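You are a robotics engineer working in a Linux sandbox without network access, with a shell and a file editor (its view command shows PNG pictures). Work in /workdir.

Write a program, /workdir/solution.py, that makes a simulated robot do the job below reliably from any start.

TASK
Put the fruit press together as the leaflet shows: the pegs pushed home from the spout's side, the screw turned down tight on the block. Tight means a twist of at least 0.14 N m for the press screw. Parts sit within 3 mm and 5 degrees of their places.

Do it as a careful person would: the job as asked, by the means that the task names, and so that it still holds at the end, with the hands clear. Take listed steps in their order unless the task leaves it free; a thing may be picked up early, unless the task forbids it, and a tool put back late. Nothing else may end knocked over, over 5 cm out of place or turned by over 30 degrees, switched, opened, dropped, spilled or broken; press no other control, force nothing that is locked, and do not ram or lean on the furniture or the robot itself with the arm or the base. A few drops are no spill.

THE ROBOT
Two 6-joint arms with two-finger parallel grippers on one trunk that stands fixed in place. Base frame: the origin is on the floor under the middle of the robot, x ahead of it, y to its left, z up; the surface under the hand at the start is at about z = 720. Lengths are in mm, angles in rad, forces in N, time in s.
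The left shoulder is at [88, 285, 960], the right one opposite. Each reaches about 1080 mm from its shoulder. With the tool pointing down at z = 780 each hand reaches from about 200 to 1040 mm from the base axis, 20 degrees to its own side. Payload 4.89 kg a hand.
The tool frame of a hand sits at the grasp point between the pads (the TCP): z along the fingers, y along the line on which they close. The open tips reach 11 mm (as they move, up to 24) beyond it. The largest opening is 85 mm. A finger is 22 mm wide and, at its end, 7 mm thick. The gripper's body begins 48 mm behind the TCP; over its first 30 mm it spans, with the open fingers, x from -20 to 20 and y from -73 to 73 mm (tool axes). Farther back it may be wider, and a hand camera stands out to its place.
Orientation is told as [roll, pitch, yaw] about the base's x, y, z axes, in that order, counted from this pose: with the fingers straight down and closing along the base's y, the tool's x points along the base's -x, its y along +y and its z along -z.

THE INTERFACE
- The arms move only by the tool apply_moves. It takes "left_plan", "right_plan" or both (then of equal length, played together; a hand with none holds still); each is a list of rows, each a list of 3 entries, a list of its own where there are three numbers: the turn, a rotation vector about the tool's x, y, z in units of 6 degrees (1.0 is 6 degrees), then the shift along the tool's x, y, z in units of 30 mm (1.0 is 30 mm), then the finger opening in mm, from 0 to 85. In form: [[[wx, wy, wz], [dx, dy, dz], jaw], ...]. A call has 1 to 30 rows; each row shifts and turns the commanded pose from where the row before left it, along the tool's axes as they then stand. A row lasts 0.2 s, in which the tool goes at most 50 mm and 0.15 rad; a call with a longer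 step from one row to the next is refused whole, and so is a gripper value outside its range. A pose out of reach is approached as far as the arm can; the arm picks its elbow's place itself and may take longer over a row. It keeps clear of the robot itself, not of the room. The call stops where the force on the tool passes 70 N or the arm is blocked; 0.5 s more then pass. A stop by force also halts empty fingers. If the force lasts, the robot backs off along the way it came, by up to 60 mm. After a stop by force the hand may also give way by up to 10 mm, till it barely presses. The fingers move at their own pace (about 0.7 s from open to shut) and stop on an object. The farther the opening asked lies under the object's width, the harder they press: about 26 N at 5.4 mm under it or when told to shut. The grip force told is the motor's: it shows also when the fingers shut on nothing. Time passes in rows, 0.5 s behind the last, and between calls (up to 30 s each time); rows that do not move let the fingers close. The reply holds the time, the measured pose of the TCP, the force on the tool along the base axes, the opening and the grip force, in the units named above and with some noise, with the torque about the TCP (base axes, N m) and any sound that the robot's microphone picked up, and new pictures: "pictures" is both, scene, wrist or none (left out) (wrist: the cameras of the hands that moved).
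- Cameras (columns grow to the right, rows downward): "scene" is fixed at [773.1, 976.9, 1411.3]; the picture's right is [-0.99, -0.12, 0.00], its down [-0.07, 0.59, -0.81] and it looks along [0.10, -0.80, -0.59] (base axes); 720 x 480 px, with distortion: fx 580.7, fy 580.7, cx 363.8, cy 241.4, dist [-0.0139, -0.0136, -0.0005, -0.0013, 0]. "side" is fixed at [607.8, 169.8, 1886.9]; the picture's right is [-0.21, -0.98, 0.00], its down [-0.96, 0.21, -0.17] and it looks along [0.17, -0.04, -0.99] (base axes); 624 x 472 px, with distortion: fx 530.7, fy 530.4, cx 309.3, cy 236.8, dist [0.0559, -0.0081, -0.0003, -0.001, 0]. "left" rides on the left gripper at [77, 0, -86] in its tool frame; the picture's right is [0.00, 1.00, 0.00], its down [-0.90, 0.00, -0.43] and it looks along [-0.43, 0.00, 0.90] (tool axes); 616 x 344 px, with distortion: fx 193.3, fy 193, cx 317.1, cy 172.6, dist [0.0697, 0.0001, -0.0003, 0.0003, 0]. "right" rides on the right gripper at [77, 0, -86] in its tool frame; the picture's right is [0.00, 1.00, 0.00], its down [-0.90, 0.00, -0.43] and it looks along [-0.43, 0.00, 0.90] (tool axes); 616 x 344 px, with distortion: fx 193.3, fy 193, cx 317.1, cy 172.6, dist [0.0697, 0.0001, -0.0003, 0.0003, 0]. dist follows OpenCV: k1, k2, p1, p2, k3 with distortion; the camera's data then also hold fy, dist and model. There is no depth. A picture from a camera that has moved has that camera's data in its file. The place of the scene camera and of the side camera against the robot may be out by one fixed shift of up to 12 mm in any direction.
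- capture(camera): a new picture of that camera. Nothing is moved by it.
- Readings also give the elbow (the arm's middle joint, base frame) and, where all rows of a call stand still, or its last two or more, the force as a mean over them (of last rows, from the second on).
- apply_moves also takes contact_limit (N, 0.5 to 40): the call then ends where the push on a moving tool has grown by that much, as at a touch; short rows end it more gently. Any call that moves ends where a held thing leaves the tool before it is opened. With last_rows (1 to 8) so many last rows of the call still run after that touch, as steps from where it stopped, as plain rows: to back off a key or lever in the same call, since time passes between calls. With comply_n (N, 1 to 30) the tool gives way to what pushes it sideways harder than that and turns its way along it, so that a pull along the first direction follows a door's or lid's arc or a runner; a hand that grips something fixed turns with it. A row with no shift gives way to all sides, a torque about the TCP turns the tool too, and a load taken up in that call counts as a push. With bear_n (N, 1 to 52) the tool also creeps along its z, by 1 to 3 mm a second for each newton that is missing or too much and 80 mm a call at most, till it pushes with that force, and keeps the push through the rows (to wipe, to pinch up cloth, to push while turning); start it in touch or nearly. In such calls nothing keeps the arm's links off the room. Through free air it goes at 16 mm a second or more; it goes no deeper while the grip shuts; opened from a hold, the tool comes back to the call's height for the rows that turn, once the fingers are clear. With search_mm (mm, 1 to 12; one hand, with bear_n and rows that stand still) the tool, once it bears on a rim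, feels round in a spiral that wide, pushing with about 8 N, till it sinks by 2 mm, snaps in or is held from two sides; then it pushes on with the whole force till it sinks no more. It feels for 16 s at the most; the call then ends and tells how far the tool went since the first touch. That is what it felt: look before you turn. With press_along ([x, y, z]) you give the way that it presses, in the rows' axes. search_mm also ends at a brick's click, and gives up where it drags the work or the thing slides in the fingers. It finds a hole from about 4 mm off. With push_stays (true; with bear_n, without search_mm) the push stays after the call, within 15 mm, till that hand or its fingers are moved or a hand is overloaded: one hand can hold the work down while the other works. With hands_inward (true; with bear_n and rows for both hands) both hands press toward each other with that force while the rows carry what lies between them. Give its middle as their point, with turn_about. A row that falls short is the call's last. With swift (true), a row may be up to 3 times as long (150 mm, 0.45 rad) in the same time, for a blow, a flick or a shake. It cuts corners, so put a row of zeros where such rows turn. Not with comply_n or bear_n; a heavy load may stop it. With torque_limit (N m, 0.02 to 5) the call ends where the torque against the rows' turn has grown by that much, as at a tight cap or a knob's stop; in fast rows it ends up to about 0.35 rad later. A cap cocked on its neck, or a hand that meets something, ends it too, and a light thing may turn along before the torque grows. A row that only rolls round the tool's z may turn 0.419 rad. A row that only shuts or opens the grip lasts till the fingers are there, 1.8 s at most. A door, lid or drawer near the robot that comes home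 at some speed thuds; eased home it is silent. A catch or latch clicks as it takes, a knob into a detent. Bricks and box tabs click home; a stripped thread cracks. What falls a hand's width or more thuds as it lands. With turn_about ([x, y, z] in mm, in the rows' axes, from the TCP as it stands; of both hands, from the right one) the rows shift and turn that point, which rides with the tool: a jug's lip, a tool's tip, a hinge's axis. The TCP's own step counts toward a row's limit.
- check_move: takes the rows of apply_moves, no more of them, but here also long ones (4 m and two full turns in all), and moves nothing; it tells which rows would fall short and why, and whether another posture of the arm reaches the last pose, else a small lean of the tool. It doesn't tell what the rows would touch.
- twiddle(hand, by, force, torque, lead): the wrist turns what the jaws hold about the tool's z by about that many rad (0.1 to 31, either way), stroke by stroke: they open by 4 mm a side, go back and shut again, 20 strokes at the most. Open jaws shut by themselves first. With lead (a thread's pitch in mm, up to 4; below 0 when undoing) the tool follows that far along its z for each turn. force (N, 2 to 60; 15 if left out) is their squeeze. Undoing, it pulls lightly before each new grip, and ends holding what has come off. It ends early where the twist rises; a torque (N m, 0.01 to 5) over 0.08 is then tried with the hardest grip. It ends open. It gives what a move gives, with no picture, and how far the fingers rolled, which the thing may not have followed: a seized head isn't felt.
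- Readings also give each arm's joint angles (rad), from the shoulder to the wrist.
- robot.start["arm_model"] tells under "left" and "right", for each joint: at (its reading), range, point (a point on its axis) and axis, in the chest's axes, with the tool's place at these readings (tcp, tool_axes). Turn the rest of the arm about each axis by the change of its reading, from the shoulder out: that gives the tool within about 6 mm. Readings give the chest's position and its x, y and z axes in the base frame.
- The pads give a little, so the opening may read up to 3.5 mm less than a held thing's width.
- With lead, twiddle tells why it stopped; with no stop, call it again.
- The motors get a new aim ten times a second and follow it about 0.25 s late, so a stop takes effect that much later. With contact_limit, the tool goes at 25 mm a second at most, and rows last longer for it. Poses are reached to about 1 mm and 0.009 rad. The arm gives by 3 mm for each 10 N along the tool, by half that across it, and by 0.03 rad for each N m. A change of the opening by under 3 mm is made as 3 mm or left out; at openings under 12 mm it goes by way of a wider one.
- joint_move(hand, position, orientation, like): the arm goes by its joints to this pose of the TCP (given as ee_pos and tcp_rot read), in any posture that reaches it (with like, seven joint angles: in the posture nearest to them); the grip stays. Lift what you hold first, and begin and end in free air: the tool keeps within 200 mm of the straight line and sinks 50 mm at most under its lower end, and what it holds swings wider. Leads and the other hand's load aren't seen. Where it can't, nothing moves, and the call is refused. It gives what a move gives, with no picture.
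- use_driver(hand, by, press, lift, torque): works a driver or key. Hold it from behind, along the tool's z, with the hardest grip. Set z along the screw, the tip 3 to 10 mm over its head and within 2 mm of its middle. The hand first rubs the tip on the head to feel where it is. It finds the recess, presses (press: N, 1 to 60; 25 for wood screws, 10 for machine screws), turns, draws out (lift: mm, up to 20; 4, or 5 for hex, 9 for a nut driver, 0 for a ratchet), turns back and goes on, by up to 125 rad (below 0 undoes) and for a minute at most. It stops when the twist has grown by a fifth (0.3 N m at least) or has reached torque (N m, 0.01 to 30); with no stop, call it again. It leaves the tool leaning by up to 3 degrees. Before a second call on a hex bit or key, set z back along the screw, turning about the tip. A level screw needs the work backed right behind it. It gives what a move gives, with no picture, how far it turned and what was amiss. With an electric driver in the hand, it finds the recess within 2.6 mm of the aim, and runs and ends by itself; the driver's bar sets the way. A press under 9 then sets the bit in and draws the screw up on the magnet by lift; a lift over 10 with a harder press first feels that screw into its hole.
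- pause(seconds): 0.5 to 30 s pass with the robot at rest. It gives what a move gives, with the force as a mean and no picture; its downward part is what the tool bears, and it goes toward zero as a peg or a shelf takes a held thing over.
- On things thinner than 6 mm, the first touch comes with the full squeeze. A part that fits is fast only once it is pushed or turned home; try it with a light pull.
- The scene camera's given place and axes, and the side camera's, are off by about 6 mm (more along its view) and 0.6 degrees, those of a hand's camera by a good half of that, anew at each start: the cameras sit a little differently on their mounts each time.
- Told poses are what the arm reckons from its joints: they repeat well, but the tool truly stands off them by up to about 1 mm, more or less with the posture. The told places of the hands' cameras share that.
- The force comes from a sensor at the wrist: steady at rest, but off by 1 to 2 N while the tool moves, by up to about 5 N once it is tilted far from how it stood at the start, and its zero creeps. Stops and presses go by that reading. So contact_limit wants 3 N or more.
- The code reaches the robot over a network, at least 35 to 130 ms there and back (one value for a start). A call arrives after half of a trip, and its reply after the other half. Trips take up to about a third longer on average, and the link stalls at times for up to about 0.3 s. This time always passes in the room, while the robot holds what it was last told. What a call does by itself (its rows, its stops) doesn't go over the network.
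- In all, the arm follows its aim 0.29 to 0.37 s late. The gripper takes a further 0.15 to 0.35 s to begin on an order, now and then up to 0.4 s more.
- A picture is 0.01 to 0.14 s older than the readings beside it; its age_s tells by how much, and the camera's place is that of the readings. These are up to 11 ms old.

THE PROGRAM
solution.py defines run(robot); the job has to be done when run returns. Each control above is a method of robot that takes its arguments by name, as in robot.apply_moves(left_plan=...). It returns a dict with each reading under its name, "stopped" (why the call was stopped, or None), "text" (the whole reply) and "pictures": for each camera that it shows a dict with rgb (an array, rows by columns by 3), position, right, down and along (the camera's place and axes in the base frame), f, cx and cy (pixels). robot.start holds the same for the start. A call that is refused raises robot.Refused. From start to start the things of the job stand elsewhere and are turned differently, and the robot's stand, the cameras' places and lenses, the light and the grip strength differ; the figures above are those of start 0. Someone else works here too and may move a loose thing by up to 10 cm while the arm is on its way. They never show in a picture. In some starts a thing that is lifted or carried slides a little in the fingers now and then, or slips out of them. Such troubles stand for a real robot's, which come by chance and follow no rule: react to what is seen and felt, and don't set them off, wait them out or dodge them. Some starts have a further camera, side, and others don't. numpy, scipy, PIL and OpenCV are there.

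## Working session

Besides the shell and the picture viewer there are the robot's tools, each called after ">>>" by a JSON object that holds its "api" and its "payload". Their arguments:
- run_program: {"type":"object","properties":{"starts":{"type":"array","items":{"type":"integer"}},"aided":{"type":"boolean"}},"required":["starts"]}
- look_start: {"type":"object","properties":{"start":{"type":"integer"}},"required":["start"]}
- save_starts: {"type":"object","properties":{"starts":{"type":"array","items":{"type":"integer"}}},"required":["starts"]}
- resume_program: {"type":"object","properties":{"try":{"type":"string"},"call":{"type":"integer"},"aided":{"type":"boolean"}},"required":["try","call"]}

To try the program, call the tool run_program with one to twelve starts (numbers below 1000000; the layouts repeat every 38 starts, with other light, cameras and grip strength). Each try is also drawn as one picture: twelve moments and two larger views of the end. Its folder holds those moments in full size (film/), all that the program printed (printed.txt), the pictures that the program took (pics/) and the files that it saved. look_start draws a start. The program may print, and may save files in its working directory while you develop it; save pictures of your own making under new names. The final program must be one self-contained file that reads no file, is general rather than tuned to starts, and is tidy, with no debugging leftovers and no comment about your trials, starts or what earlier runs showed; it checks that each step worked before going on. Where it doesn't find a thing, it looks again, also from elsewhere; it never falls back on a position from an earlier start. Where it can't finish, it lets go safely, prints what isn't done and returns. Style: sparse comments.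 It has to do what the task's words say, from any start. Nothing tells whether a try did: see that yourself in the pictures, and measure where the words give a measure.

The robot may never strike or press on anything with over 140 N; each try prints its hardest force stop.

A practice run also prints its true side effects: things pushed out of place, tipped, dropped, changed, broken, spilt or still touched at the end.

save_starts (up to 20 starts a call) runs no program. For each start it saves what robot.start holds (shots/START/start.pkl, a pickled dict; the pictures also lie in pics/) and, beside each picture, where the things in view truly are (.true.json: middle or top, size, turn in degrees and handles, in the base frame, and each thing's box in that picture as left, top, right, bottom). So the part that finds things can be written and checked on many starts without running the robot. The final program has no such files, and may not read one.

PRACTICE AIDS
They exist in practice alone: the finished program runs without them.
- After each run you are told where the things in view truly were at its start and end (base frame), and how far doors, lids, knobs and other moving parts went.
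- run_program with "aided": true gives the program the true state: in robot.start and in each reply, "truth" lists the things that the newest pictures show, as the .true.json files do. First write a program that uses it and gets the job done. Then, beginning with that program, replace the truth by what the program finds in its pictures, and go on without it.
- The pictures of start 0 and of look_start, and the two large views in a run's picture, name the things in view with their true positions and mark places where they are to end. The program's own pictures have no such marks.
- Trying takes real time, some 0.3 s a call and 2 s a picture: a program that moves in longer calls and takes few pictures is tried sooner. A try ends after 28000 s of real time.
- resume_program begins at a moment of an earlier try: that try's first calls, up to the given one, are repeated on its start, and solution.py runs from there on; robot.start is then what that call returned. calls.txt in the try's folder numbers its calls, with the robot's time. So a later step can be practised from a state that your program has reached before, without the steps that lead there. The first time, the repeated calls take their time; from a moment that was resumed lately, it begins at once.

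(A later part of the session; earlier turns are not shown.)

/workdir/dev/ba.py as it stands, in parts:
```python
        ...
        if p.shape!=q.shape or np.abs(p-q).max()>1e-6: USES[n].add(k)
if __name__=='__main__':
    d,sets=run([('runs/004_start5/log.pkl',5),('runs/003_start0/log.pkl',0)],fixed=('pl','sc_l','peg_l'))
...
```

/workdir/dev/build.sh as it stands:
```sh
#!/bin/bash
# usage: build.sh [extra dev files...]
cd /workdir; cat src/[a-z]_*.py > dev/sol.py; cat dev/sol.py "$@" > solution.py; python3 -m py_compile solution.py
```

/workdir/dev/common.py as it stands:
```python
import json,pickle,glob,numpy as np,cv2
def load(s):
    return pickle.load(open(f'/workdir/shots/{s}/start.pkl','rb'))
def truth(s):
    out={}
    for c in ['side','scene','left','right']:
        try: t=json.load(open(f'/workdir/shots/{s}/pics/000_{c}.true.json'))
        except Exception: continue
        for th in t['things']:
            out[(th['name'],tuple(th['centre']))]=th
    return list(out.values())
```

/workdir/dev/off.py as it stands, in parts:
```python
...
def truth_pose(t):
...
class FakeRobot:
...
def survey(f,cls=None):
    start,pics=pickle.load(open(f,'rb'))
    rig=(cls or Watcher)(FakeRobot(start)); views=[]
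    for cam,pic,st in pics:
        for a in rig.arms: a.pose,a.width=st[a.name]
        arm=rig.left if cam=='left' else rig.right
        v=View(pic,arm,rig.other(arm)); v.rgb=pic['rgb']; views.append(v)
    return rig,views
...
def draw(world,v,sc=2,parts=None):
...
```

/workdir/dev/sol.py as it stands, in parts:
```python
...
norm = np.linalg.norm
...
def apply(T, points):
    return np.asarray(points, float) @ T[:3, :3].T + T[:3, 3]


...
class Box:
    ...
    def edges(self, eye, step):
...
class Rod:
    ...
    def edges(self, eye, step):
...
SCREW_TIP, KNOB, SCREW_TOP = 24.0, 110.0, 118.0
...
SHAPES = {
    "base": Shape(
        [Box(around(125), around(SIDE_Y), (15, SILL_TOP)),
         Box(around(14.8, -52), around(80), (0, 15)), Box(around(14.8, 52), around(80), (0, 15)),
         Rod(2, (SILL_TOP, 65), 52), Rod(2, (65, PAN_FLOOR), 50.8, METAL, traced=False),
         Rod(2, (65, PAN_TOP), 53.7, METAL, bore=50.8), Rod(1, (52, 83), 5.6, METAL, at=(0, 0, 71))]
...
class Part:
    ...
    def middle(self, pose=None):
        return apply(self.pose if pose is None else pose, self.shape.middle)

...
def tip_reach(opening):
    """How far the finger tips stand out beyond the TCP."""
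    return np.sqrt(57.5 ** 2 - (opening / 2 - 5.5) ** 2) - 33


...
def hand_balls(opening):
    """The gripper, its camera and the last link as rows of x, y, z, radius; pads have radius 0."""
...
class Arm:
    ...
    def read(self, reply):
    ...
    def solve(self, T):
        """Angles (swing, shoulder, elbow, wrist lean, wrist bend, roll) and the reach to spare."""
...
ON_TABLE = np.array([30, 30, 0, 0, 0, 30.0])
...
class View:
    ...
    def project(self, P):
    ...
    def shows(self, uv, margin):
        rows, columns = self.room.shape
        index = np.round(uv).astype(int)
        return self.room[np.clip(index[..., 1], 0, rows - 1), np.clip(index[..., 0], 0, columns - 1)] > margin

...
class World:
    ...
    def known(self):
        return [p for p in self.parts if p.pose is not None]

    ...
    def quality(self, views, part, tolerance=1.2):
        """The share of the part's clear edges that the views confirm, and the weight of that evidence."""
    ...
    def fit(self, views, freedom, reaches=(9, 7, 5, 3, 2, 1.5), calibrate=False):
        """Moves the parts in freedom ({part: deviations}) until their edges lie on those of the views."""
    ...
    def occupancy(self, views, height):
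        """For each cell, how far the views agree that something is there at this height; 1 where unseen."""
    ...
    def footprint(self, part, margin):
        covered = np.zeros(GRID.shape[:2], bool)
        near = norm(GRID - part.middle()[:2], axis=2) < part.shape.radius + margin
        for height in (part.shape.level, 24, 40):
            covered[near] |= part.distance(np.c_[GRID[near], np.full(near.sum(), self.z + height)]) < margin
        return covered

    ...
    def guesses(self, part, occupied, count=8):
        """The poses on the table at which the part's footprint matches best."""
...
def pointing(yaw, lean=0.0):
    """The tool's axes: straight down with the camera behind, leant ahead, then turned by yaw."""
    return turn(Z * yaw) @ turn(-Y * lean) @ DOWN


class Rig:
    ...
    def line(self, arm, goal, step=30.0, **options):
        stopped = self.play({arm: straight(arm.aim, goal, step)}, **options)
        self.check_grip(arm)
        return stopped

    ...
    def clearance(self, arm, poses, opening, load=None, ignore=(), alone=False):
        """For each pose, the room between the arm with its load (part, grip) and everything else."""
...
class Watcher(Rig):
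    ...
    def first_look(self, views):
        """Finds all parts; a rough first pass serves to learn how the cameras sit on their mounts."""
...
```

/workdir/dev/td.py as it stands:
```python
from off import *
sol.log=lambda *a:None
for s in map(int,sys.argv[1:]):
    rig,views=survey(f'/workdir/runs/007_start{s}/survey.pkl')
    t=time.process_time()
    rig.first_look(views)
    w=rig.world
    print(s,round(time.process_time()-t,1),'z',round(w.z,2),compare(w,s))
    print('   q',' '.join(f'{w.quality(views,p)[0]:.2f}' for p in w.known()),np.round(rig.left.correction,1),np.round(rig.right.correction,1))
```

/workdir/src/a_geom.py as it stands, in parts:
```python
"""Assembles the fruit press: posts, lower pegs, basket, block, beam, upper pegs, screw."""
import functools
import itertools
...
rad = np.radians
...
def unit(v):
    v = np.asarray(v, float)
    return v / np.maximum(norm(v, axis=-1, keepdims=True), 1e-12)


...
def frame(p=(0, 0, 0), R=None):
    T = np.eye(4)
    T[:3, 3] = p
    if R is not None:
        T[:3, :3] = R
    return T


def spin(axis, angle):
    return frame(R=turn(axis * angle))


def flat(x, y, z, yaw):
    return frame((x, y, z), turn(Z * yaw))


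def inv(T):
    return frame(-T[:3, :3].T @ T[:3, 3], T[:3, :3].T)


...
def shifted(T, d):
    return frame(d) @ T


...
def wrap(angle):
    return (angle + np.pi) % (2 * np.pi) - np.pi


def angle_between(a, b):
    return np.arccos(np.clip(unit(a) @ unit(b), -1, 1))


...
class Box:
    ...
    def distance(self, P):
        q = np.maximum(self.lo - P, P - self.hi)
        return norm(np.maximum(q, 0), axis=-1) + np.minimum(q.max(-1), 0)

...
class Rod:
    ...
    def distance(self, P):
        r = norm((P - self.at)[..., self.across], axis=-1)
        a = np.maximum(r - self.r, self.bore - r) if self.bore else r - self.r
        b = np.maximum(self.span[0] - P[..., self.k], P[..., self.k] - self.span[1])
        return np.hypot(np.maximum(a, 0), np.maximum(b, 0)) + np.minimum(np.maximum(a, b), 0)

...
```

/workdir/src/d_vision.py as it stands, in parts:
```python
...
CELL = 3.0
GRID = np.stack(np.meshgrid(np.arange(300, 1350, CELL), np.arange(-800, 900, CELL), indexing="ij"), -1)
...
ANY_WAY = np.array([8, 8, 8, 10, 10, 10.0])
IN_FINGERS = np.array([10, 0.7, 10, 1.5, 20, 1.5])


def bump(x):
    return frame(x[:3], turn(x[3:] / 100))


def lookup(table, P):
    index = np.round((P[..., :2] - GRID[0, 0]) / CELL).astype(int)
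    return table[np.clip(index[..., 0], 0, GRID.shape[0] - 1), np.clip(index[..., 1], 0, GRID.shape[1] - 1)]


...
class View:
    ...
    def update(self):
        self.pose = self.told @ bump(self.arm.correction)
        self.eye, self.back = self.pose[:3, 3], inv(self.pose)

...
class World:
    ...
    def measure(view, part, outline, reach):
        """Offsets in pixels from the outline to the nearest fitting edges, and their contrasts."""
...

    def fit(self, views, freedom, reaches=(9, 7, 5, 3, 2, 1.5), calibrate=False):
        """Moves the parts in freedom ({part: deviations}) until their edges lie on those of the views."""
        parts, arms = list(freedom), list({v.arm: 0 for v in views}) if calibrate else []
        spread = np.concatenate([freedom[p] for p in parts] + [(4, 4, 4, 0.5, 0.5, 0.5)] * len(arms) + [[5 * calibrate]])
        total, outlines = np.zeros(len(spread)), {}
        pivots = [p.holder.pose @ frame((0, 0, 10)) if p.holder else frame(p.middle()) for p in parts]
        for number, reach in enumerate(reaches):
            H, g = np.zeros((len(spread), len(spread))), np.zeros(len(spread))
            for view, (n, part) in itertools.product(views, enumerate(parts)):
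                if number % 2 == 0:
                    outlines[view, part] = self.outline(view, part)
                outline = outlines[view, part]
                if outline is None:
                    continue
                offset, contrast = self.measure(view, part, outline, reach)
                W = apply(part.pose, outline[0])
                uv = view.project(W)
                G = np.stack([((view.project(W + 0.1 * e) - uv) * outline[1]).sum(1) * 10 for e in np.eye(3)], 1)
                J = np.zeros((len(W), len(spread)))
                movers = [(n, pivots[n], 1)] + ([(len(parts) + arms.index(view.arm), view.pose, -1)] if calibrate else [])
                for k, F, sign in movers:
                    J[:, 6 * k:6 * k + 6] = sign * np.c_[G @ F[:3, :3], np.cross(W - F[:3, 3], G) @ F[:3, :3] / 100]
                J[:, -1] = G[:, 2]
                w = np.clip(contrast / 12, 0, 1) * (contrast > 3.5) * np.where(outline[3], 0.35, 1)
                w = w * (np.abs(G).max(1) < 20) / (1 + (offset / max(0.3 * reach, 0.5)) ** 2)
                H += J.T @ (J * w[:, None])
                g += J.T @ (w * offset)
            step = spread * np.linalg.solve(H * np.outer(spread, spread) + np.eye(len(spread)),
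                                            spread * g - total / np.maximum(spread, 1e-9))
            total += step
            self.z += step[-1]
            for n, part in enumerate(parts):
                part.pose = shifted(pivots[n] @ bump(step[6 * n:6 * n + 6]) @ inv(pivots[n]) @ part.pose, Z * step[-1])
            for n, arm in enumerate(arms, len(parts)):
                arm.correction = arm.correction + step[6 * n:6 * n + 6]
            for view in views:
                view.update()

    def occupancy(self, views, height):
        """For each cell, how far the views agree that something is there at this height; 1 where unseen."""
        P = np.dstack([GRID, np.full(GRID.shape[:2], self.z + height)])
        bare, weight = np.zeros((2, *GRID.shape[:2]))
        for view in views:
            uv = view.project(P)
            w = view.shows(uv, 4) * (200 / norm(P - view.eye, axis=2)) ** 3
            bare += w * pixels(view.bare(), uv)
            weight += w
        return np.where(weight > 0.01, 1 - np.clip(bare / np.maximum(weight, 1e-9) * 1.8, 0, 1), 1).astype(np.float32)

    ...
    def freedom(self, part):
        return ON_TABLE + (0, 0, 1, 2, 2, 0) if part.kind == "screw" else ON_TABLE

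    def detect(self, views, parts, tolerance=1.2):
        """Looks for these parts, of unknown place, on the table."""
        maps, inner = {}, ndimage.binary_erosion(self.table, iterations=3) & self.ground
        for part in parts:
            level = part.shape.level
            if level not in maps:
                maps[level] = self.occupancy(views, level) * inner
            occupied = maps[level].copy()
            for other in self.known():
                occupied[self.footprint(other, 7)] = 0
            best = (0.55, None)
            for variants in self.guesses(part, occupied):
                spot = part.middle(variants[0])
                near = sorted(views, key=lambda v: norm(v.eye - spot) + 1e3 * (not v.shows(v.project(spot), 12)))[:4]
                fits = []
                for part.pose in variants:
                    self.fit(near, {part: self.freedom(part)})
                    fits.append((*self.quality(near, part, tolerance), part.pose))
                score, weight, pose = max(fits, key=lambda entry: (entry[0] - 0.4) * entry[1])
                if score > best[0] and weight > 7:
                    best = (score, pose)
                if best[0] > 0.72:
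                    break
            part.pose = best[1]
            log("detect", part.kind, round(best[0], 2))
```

```bash
cd /workdir/dev && cat > tp.py <<'E'
from off import *
rig,views=survey(f'/workdir/runs/007_start2/survey.pkl')
sol.log=lambda *a:None
rig.first_look(views); w=rig.world
part=[p for p in w.parts if p.pose is None][0]
occ=w.occupancy(views,14)*(ndimage.binary_erosion(w.table,iterations=3)&w.ground)
for o in w.known(): occ[w.footprint(o,7)]=0
print([t['centre'] for t in truth(2) if t['name']=='press post'])
for k,variants in enumerate(w.guesses(part,occ)):
    spot=part.middle(variants[0])
    near=sorted(views,key=lambda v: norm(v.eye-spot)+1e3*(not v.shows(v.project(spot),12)))[:4]
    for j,part.pose in enumerate(variants):
        a=part.middle(); w.fit(near,{part:ON_TABLE}); print(np.round(a),np.round(part.middle()),np.round(w.quality(near,part),2))
        if k==0 and j==0: cv2.imwrite('v/a.png',np.vstack([draw(w,v,1,[part]) for v in near[:2]]))
E
python3 tp.py
```

```text
[[924.0, 198.0, 738.0], [921.0, 354.0, 738.0]]
[930. 196. 733.] [928. 194. 733.] [ 0.35 42.7 ]
[930. 196. 733.] [927. 194. 733.] [ 0.34 41.09]
[1308.  142.  738.] [1308.  142.  738.] [0. 0.]
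[1308.  142.  738.] [1308.  142.  738.] [0. 0.]
[1314.  -32.  738.] [1314.  -32.  738.] [0. 0.]
[1314.  -32.  738.] [1314.  -32.  738.] [0. 0.]
[1314. -140.  733.] [1314. -140.  733.] [0. 0.]
[1314. -140.  733.] [1314. -140.  733.] [0. 0.]
[1326. -398.  738.] [1326. -398.  738.] [0. 0.]
[1326. -398.  738.] [1326. -398.  738.] [0. 0.]
[828. 706. 738.] [826. 714. 738.] [0.34 9.28]
[828. 706. 738.] [827. 713. 738.] [0.41 8.85]
[924. 196. 738.] [924. 198. 738.] [ 0.95 46.73]
[924. 196. 738.] [920. 196. 738.] [ 0.66 46.34]
[1308.  142.  733.] [1308.  142.  733.] [0. 0.]
[1308.  142.  733.] [1308.  142.  733.] [0. 0.]
```

```bash
cd /workdir && python3 - <<'E'
p='src/d_vision.py'; s=open(p).read()
s=s.replace('''        maps, inner = {}, ndimage.binary_erosion(self.table, iterations=3) & self.ground
''','''        maps, inner = {}, ndimage.binary_erosion(self.table, iterations=4) & self.ground
        hidden = ndimage.maximum_filter(self.occupancy(views, 0) * inner, 7) * self.ground
''').replace("maps[level] = self.occupancy(views, level) * inner","maps[level] = np.minimum(self.occupancy(views, level), hidden)")
open(p,'w').write(s)
E
dev/build.sh; cd dev; (python3 td.py 1 2 4 11 13 16 > v/a.txt & python3 td.py 21 22 28 30 31 37 > v/b.txt; wait); cat v/a.txt v/b.txt | grep -v '^   q' | cut -c1-170
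```

```text
1 21.6 z 719.27 base:1.1/0 beam:0.9/0 post:0.9/1 post:1.0/1 basket:0.8/0 stand:1.0/0 block:1.4/0 screw:1.7/1 peg:1.3/0 peg:1.0/0 peg:0.9/0 peg:0.9/0
2 21.0 z 720.38 base:0.4/0 beam:0.4/0 post:0.4/0 post:0.7/0 basket:0.6/0 stand:0.6/0 block:0.7/0 screw:0.8/1 peg:1.1/0 peg:1.0/0 peg:0.6/0 peg:0.9/0
4 22.9 z 720.57 base:0.8/0 beam:0.7/0 post:0.8/0 post:1.0/0 basket:0.6/0 stand:0.6/0 block:1.2/0 screw:0.6/1 peg:1.4/0 peg:1.3/1 peg:0.9/0 peg:1.3/0
11 21.3 z 720.67 base:1.1/0 beam:0.8/1 post:1.2/0 post:0.8/1 basket:0.7/0 stand:0.7/0 block:0.8/0 screw:1.9/1 peg:0.8/0 peg:0.8/0 peg:1.2/0 peg:0.8/1
13 21.6 z 720.26 base:0.7/0 beam:0.6/0 post:0.7/1 post:0.5/0 basket:0.7/0 stand:0.8/0 block:1.2/0 screw:0.5/0 peg:1.6/1 peg:0.8/0 peg:0.6/1 peg:0.8/0
16 20.5 z 719.62 base:1.0/0 beam:1.3/1 post:1.4/0 post:0.7/0 basket:0.6/0 stand:0.4/0 block:0.9/0 screw:1.0/1 peg:1.3/1 peg:0.9/0 peg:1.7/1 peg:1.4/0
21 22.0 z 719.67 base:1.1/0 beam:0.4/0 post:0.7/0 post:1.0/0 basket:1.3/0 stand:1.7/0 block:1.3/0 screw:2.2/1 peg:1.0/1 peg:1.7/0 peg:1.4/0 peg:1.0/1
22 23.5 z 720.69 base:1.0/0 beam:0.9/0 post:0.9/0 post:1.0/0 basket:0.8/0 stand:1.0/0 block:1.4/0 screw:0.7/0 peg:0.9/0 peg:0.8/0 peg:1.0/0 peg:0.8/1
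28 21.2 z 720.26 base:0.8/0 beam:1.5/0 post:0.8/0 post:1.1/0 basket:0.5/0 stand:0.4/0 block:1.0/0 screw:0.4/1 peg:1.2/0 peg:0.5/0 peg:0.6/0 peg:1.4/0
30 23.8 z 721.08 base:1.8/0 beam:1.9/0 post:1.3/0 post:1.4/0 basket:1.8/0 stand:1.8/0 block:1.4/0 screw:1.9/0 peg:1.9/1 peg:1.5/1 peg:1.9/1 peg:1.8/0
31 21.4 z 720.52 base:1.2/0 beam:0.6/0 post:0.8/0 post:0.7/0 basket:0.9/0 stand:0.9/0 block:0.7/0 screw:0.5/0 peg:0.7/0 peg:1.2/0 peg:0.8/0 peg:0.8/0
37 27.6 z 721.06 base:1.1/1 beam:1.6/0 post:1.3/0 post:1.3/0 basket:1.3/0 stand:1.1/0 block:1.2/0 screw:3.0/0 peg:1.4/0 peg:1.8/0 peg:1.1/0 peg:1.4/0
```

```bash
cd /workdir/dev && cat > lay.py <<'E'
from off import *
S=list(map(int,sys.argv[1:]))
def plot(parts,label,sc=0.36,extra=None):
    im=np.full((int(800*sc),int(1300*sc),3),235,np.uint8)
    f=lambda P:np.stack([(650-P[...,1])*sc,(1250-P[...,0])*sc],-1)
    col=dict(base=(0,90,170),beam=(0,0,200),post=(0,140,0),basket=(160,0,160),stand=(120,120,120),block=(200,100,0),screw=(0,0,0),peg=(0,120,255))
    for k,T in parts:
        for s in SHAPES[k].body:
            P=np.vstack([p for p,_ in s.edges(None,6)])
            cv2.polylines(im,[cv2.convexHull(np.round(f(apply(T,P))*4).astype(np.int32))],True,col[k],1,cv2.LINE_AA,2)
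    cv2.putText(im,label,(4,16),0,0.55,(0,0,0),1)
    for x in (600,800,1000): cv2.line(im,(0,int((1250-x)*sc)),(6,int((1250-x)*sc)),(0,0,0))
    cv2.line(im,(int(650*sc),im.shape[0]-8),(int(650*sc),im.shape[0]),(0,0,0))
    cv2.rectangle(im,(0,0),im.shape[1::-1],(0,0,0))
    return im
if __name__=='__main__':
    ims=[plot([e for e in map(truth_pose,truth(s)) if e[0]],str(s)) for s in S]
    while len(ims)%3: ims.append(ims[0]*0)
    cv2.imwrite('v/a.png',np.vstack([np.hstack(ims[i:i+3]) for i in range(0,len(ims),3)]))
E
python3 lay.py 0 1 2 3 4 5 6 7 8 9 10 13
```

```text
(no output)
```

View /workdir/dev/v/a.png

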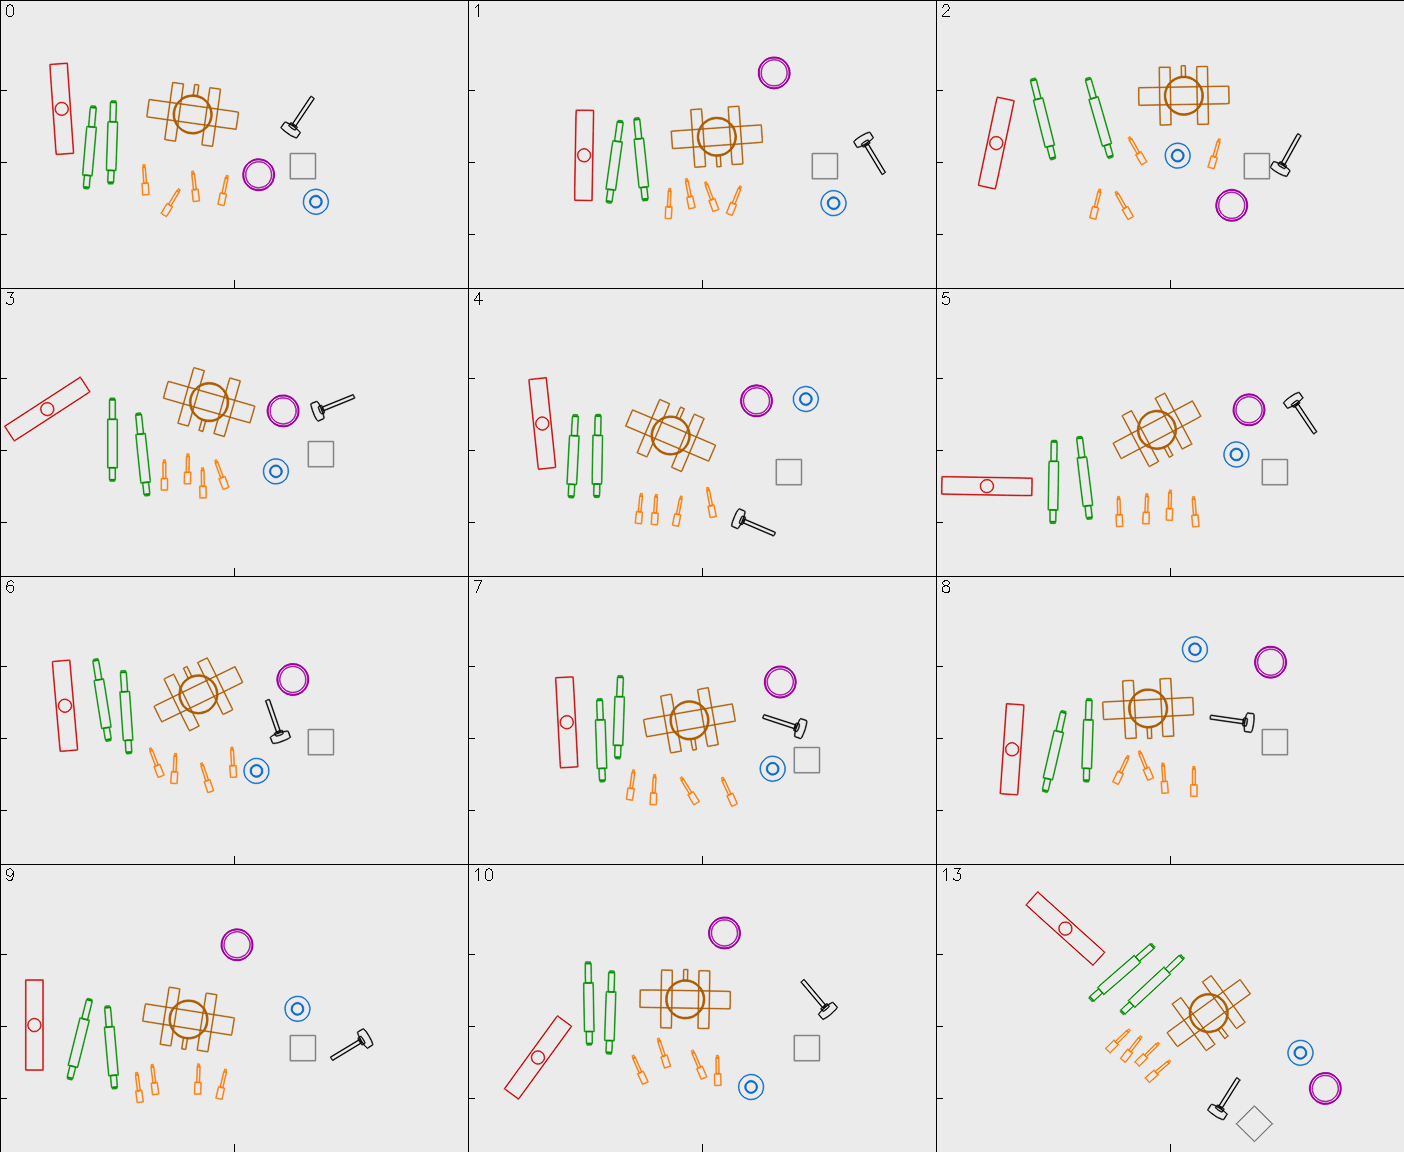

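```bash
cd /workdir && python3 - <<'E'
p='src/d_vision.py'; s=open(p).read()
a=s.index('    def fit(self'); b=s.index('    def occupancy(self')
s=s[:a]+'''    def fit(self, views, freedom, reaches=(9, 7, 5, 3, 2, 1.5), calibrate=False):
        """Moves parts until their edges lie on those of the views.

        freedom maps a part, or a tuple of parts that move as one, to the deviations to expect.
        """
        groups = [g if isinstance(g, tuple) else (g,) for g in freedom]
        members = [(n, part) for n, group in enumerate(groups) for part in group]
        arms = list({v.arm: 0 for v in views}) if calibrate else []
        spread = np.concatenate([*freedom.values(), *[MOUNT] * len(arms), [5 * calibrate]])
        total, outlines = np.zeros(len(spread)), {}
        pivots = [p.holder.pose @ frame((0, 0, 10)) if p.holder else frame(p.middle()) for p, *_ in groups]
        for number, reach in enumerate(reaches):
            H, g = np.zeros((len(spread), len(spread))), np.zeros(len(spread))
            for view, (n, part) in itertools.product(views, members):
                if number % 2 == 0:
                    outlines[view, part] = self.outline(view, part)
                outline = outlines[view, part]
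                if outline is None:
                    continue
                offset, contrast = self.measure(view, part, outline, reach)
                W = apply(part.pose, outline[0])
                uv = view.project(W)
                G = np.stack([((view.project(W + 0.1 * e) - uv) * outline[1]).sum(1) * 10 for e in np.eye(3)], 1)
                J = np.zeros((len(W), len(spread)))
                movers = [(n, pivots[n], 1)] + ([(len(groups) + arms.index(view.arm), view.pose, -1)] if arms else [])
                for k, F, sign in movers:
                    J[:, 6 * k:6 * k + 6] = sign * np.c_[G @ F[:3, :3], np.cross(W - F[:3, 3], G) @ F[:3, :3] / 100]
                J[:, -1] = G[:, 2]
                w = np.clip(contrast / 12, 0, 1) * (contrast > 3.5) * np.where(outline[3], 0.35, 1)
                w = w * (np.abs(G).max(1) < 20) / (1 + (offset / max(0.3 * reach, 0.5)) ** 2)
                H += J.T @ (J * w[:, None])
                g += J.T @ (w * offset)
            step = spread * np.linalg.solve(H * np.outer(spread, spread) + np.eye(len(spread)),
                                            spread * g - total / np.maximum(spread, 1e-9))
            total += step
            self.z += step[-1]
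            for n, part in members:
                part.pose = shifted(pivots[n] @ bump(step[6 * n:6 * n + 6]) @ inv(pivots[n]) @ part.pose, Z * step[-1])
            for n, arm in enumerate(arms, len(groups)):
                arm.correction = arm.correction + step[6 * n:6 * n + 6]
            for view in views:
                view.update()

'''+s[b:]
s=s.replace("IN_FINGERS = np.array([10, 0.7, 10, 1.5, 20, 1.5])\n","IN_FINGERS = np.array([10, 0.7, 10, 1.5, 20, 1.5])\nMOUNT = np.array([4, 4, 4, 0.5, 0.5, 0.5])\n")
open(p,'w').write(s)
E
cat > src/g_plan.py <<'E'


# ---------------------------------------------------------------- planning grips and places

Grip = collections.namedtuple("Grip", "tool width cost")
Plan = collections.namedtuple("Plan", "score arm grip goal")
Seat = collections.namedtuple("Seat", "goals entry")
ROUND = np.arange(0, 2 * np.pi - 0.01, rad(15))
APPROACH, SPARE_OPENING = 45.0, 18.0


def pinches(kind, up):
    """Where to pinch a part: point, closing axis, width, depth of the pads, leans and a cost."""
    leans = (0, -15, 15, -30, 30, -45, 45)
    if kind == "post":
        closing, width = (X, 26) if abs(up[0]) < 0.7 else (Y, 35)
        for z in (114, 98, 130, 75, 155):
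            yield (0, 0, z), closing, width, 14, leans, abs(z - 114) / 6
    elif kind == "beam":
        for x in (0, -15, 15, -35, 35):
            yield (x, 0, 16), Y, 48, 12, leans, abs(x) / 2
    elif kind == "peg":
        yield (-17, 0, 0), unit(np.cross(up, X)), 17, 7, leans + (-22, 22), 0
    elif kind == "screw":
        yield (0, 0, KNOB), unit(np.cross(up, Z)), 54, 12, leans + (-55, 55), 0
    else:
        for a in ROUND:
            radial = np.array([np.cos(a), np.sin(a), 0])
            if kind == "block" and a < np.pi:
                yield (0, 0, 34), radial, 34, 12, leans, 0
            elif kind == "basket":
                yield radial * 38.5 + Z * 71, radial, 7, 12, leans, 0
            elif kind == "base" and angle_between(radial, Y) > rad(25):
                yield radial * 51.7 + Z * 80, radial, 4, 10, leans, 0


def grips(part, pose, table):
    """Tool poses in the part's frame for taking it where it lies."""
    up = pose[2, :3]
    for point, closing, width, depth, leans, cost in pinches(part.kind, up):
        height = apply(pose, point)[2] - table
        for lean, across in itertools.product(rad(leans), (closing, -closing)):
            along = unit(np.cross(across, up))
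            approach = np.sin(lean) * along - np.cos(lean) * np.cross(along, across)
            corner = 11 * abs(np.sin(lean))
            sink = min((depth - corner) / np.cos(lean), (height - 1.8 - corner) / np.cos(lean))
            axes = np.array([np.cross(across, approach), across, approach]).T
            tool = frame(point + approach * (sink - tip_reach(width)), axes)
            yield Grip(tool, width, cost + 12 * lean ** 2)


def backed(T, distance):
    return T @ frame((0, 0, -distance))


class Planner(Watcher):
    def merit(self, arm, poses, opening, part):
        """How comfortable a set of tool poses is; None if one is out of reach or touches something."""
        slack = min(map(arm.slack, poses))
        if slack < 4:
            return None
        room = self.clearance(arm, poses, opening, ignore=[part], alone=True).min()
        return None if room < 2.5 else min(slack, 30) / 3 + min(room, 14)

    def plan(self, part, seat, arms, pose=None, wish=None):
        """The best arm, grip and goal for taking the part to the seat, or None."""
        pose = part.pose if pose is None else pose
        picks = []
        for arm, grip in itertools.product(arms, grips(part, pose, self.world.z)):
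            cost = grip.cost + (wish(grip) if wish else 0)
            T = pose @ grip.tool
            if cost < np.inf and arm.slack(T) > 4:
                balls = hand_balls(grip.width + int(SPARE_OPENING))
                balls = balls[balls[:, 3] > 0]
                if (part.shape.distance(apply(grip.tool, balls[:, :3])) - balls[:, 3]).min() > 3:
                    merit = self.merit(arm, [T, backed(T, APPROACH), shifted(T, Z * 45)], grip.width + SPARE_OPENING, part)
                    if merit is not None:
                        picks.append((merit - cost, arm, grip))
        picks.sort(key=lambda pick: -pick[0])
        best = None
        for number, (score, arm, grip) in enumerate(picks):
            if best and (score + 24 < best.score or number > 60):
                break
            start = arm.solve(pose @ grip.tool)[0]
            for goal in seat.goals:
                T = goal @ grip.tool
                effort = np.abs(arm.solve(T)[0] - start)[3:].sum()
                if best and score + 24 - effort < best.score:
                    continue
                merit = self.merit(arm, [T, shifted(T, seat.entry), backed(T, 25)], grip.width + 8, part)
                if merit is not None and (not best or score + merit - effort > best.score):
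                    best = Plan(score + merit - effort, arm, grip, goal)
        return best

    def free_spots(self, part, keep_out):
        """Poses on the table with room for the part and the fingers, the handiest first."""
        world = self.world
        taken = ~world.table | keep_out | (world.fixture_gap < 30)
        for other in world.known():
            if other is not part:
                taken |= world.footprint(other, 6)
        room = ndimage.distance_transform_edt(~taken) * CELL
        cells = GRID[::8, ::8].reshape(-1, 2)
        cells = cells[(lookup(room, cells) > 25) & (norm(cells - (60, 0), axis=1) < 950)]
        here = part.middle()
        lying = shifted(part.pose, -here * (1, 1, 0) + Z * (world.z - apply(part.pose, part.shape.points)[:, 2].min()))
        spots = []
        for yaw in ROUND[::2] if part.shape.yaws else (0,):
            outline = apply(spin(Z, yaw) @ lying, part.shape.points)[:, :2]
            gaps = lookup(room, cells[:, None] + outline).min(1)
            for cell, width in zip(cells[gaps > 16], gaps[gaps > 16]):
                cost = norm(cell - here[:2]) + 30 * abs(wrap(yaw)) + 7 * max(36 - width, 0)
                spots.append((cost, flat(*cell, 0, yaw) @ lying))
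        return spots
E
sed -i 's/^import functools/import collections\nimport functools/' src/a_geom.py
dev/build.sh; cat > dev/world0.py <<'E'
from off import *
def truth_rig(s,cls):
    rig=cls(FakeRobot(load(s))); w=rig.world
    T=truth(s); free=list(w.parts)
    for t in T:
        k,P=truth_pose(t)
        if k:
            c=[p for p in free if p.kind==k]
            if c: c[0].pose=P; free.remove(c[0])
    st=[t for t in T if t['name']=='screw block'][0]
    yaw=rad(st['yaw']+90); d=np.array([np.cos(yaw),np.sin(yaw)]); n=np.array([-d[1],d[0]])
    rel=GRID-np.array(st['centre'][:2])
    w.table=w.ground=(rel@d>-170)&(rel@d<500)&(rel@n>-280)&(rel@n<960)
    lf=[t for t in T if 'leaf' in t['name']]
    return rig,free,lf
E
cat > dev/site.py <<'E'
from off import *
rig=Planner(FakeRobot(load(0))); L,R=rig.arms
print(L.origin,R.origin,L.upper,L.fore,L.length)
def keyslack(site):
    o={}
    o['screw']=min(R.slack(site@frame((0,0,z),pointing(0))) for z in (270,350))
    o['beam']=max(min(L.slack(site@frame((0,0,z),pointing(0,rad(l)))) for z in (215,285)) for l in (0,15))
    o['peg']=min(L.slack(site@frame((x,y,z),pointing(-np.pi/2,rad(22)))) for x in(-92,92) for y in(48,110) for z in (55,244))
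    o['back']=min(R.slack(site@frame((x,y,z),pointing(np.pi/2,rad(50)))) for x in(-92,92) for y in(-40,-70) for z in (50,230))
    o['post']=min(L.slack(site@frame((x,10,z),pointing(-np.pi/2,rad(65)))) for x in(-92,92) for z in (135,185))
    return o
for yaw in (-20,0,20,40):
    print('yaw',yaw)
    for x in range(660,861,40):
        print(x,' '.join((lambda o:f'{min(o,key=o.get):>6}{min(o.values()):4.0f}')(keyslack(flat(x,y,720,rad(yaw)))) for y in range(120,-161,-40)))
E
mv dev/site.py dev/t_site.py; cd dev; python3 t_site.py; python3 -c "
from common import *
print({t['name'] for s in range(38) for t in truth(s)})"
```

```text
[ 60.2 419.8 960.1] [  60.2 -420.2  960.1] 424.9418211533345 392.06878006287354 242.00943
yaw -20
660   post  15   post  17   post  15   post  14   post  13   post  12   post  11   post  11
700  screw  10   post  17   post  15   post  14   post  13   post  12    peg   4    peg -15
740  screw -19  screw   4   post  15   post  14    peg   3    peg -13    peg -30    peg -49
780  screw -48  screw -26    peg -11    peg -21    peg -33    peg -48    peg -65    peg -83
820  screw -78  screw -57    peg -49    peg -58    peg -69    peg -83    peg-100    peg-117
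860  screw-108  screw -88    peg -87    peg -96    peg-106    peg-119    peg-135    peg-152
yaw 0
660   post  12   post  11   post  11   post  11   post  12   post  13   post  14   post  16
700  screw  10   post  11   post  11   post  11   post  12   post  13   post  14   post  15
740  screw -19  screw   4   post  11   post  11   post  12   post  13   post  14    peg   8
780  screw -48  screw -26  screw  -6   post  11   post  12    peg   8    peg  -8    peg -26
820  screw -78  screw -57  screw -37  screw -19    peg -13    peg -28    peg -43    peg -60
860  screw-108  screw -88  screw -69  screw -51    peg -50    peg -64    peg -79    peg -96
yaw 20
660   post  14   post  15   post  18   post  20   post  22   post  25   post  27   back  26
700  screw  10   post  16   post  18   post  20   post  22   post  24   post  27   back  27
740  screw -19  screw   4   back  16   post  20   post  22   post  24   post  26   beam  17
780  screw -48   back -32   back -22   back -15   back  -9   back  -4   back  -2   beam -11
820   back -81   back -70   back -61   back -53   back -47   back -43   back -41   back -40
860   back-119   back-108   back -99   back -92   back -86   back -83   back -80   back -80
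yaw 40
660   back -30   back -16   back  -3   back   8   back  17   back  20   back  19   back  17
700   back -66   back -53   back -41   back -30   back -21   back -14   back  -8   back  -3
740   back-103   back -90   back -78   back -68   back -59   back -52   back -46   back -42
780   back-140   back-127   back-116   back-106   back -98   back -91   back -85   back -81
820   back-177   back-165   back-154   back-144   back-136   back-129   back-124   back-120
860   back-214   back-202   back-192   back-182   back-175   back-168   back-163   back-159
{'slatted basket', 'press beam', 'screw block', 'press base', 'press screw', 'press peg', 'press post', 'pressing block'}
```

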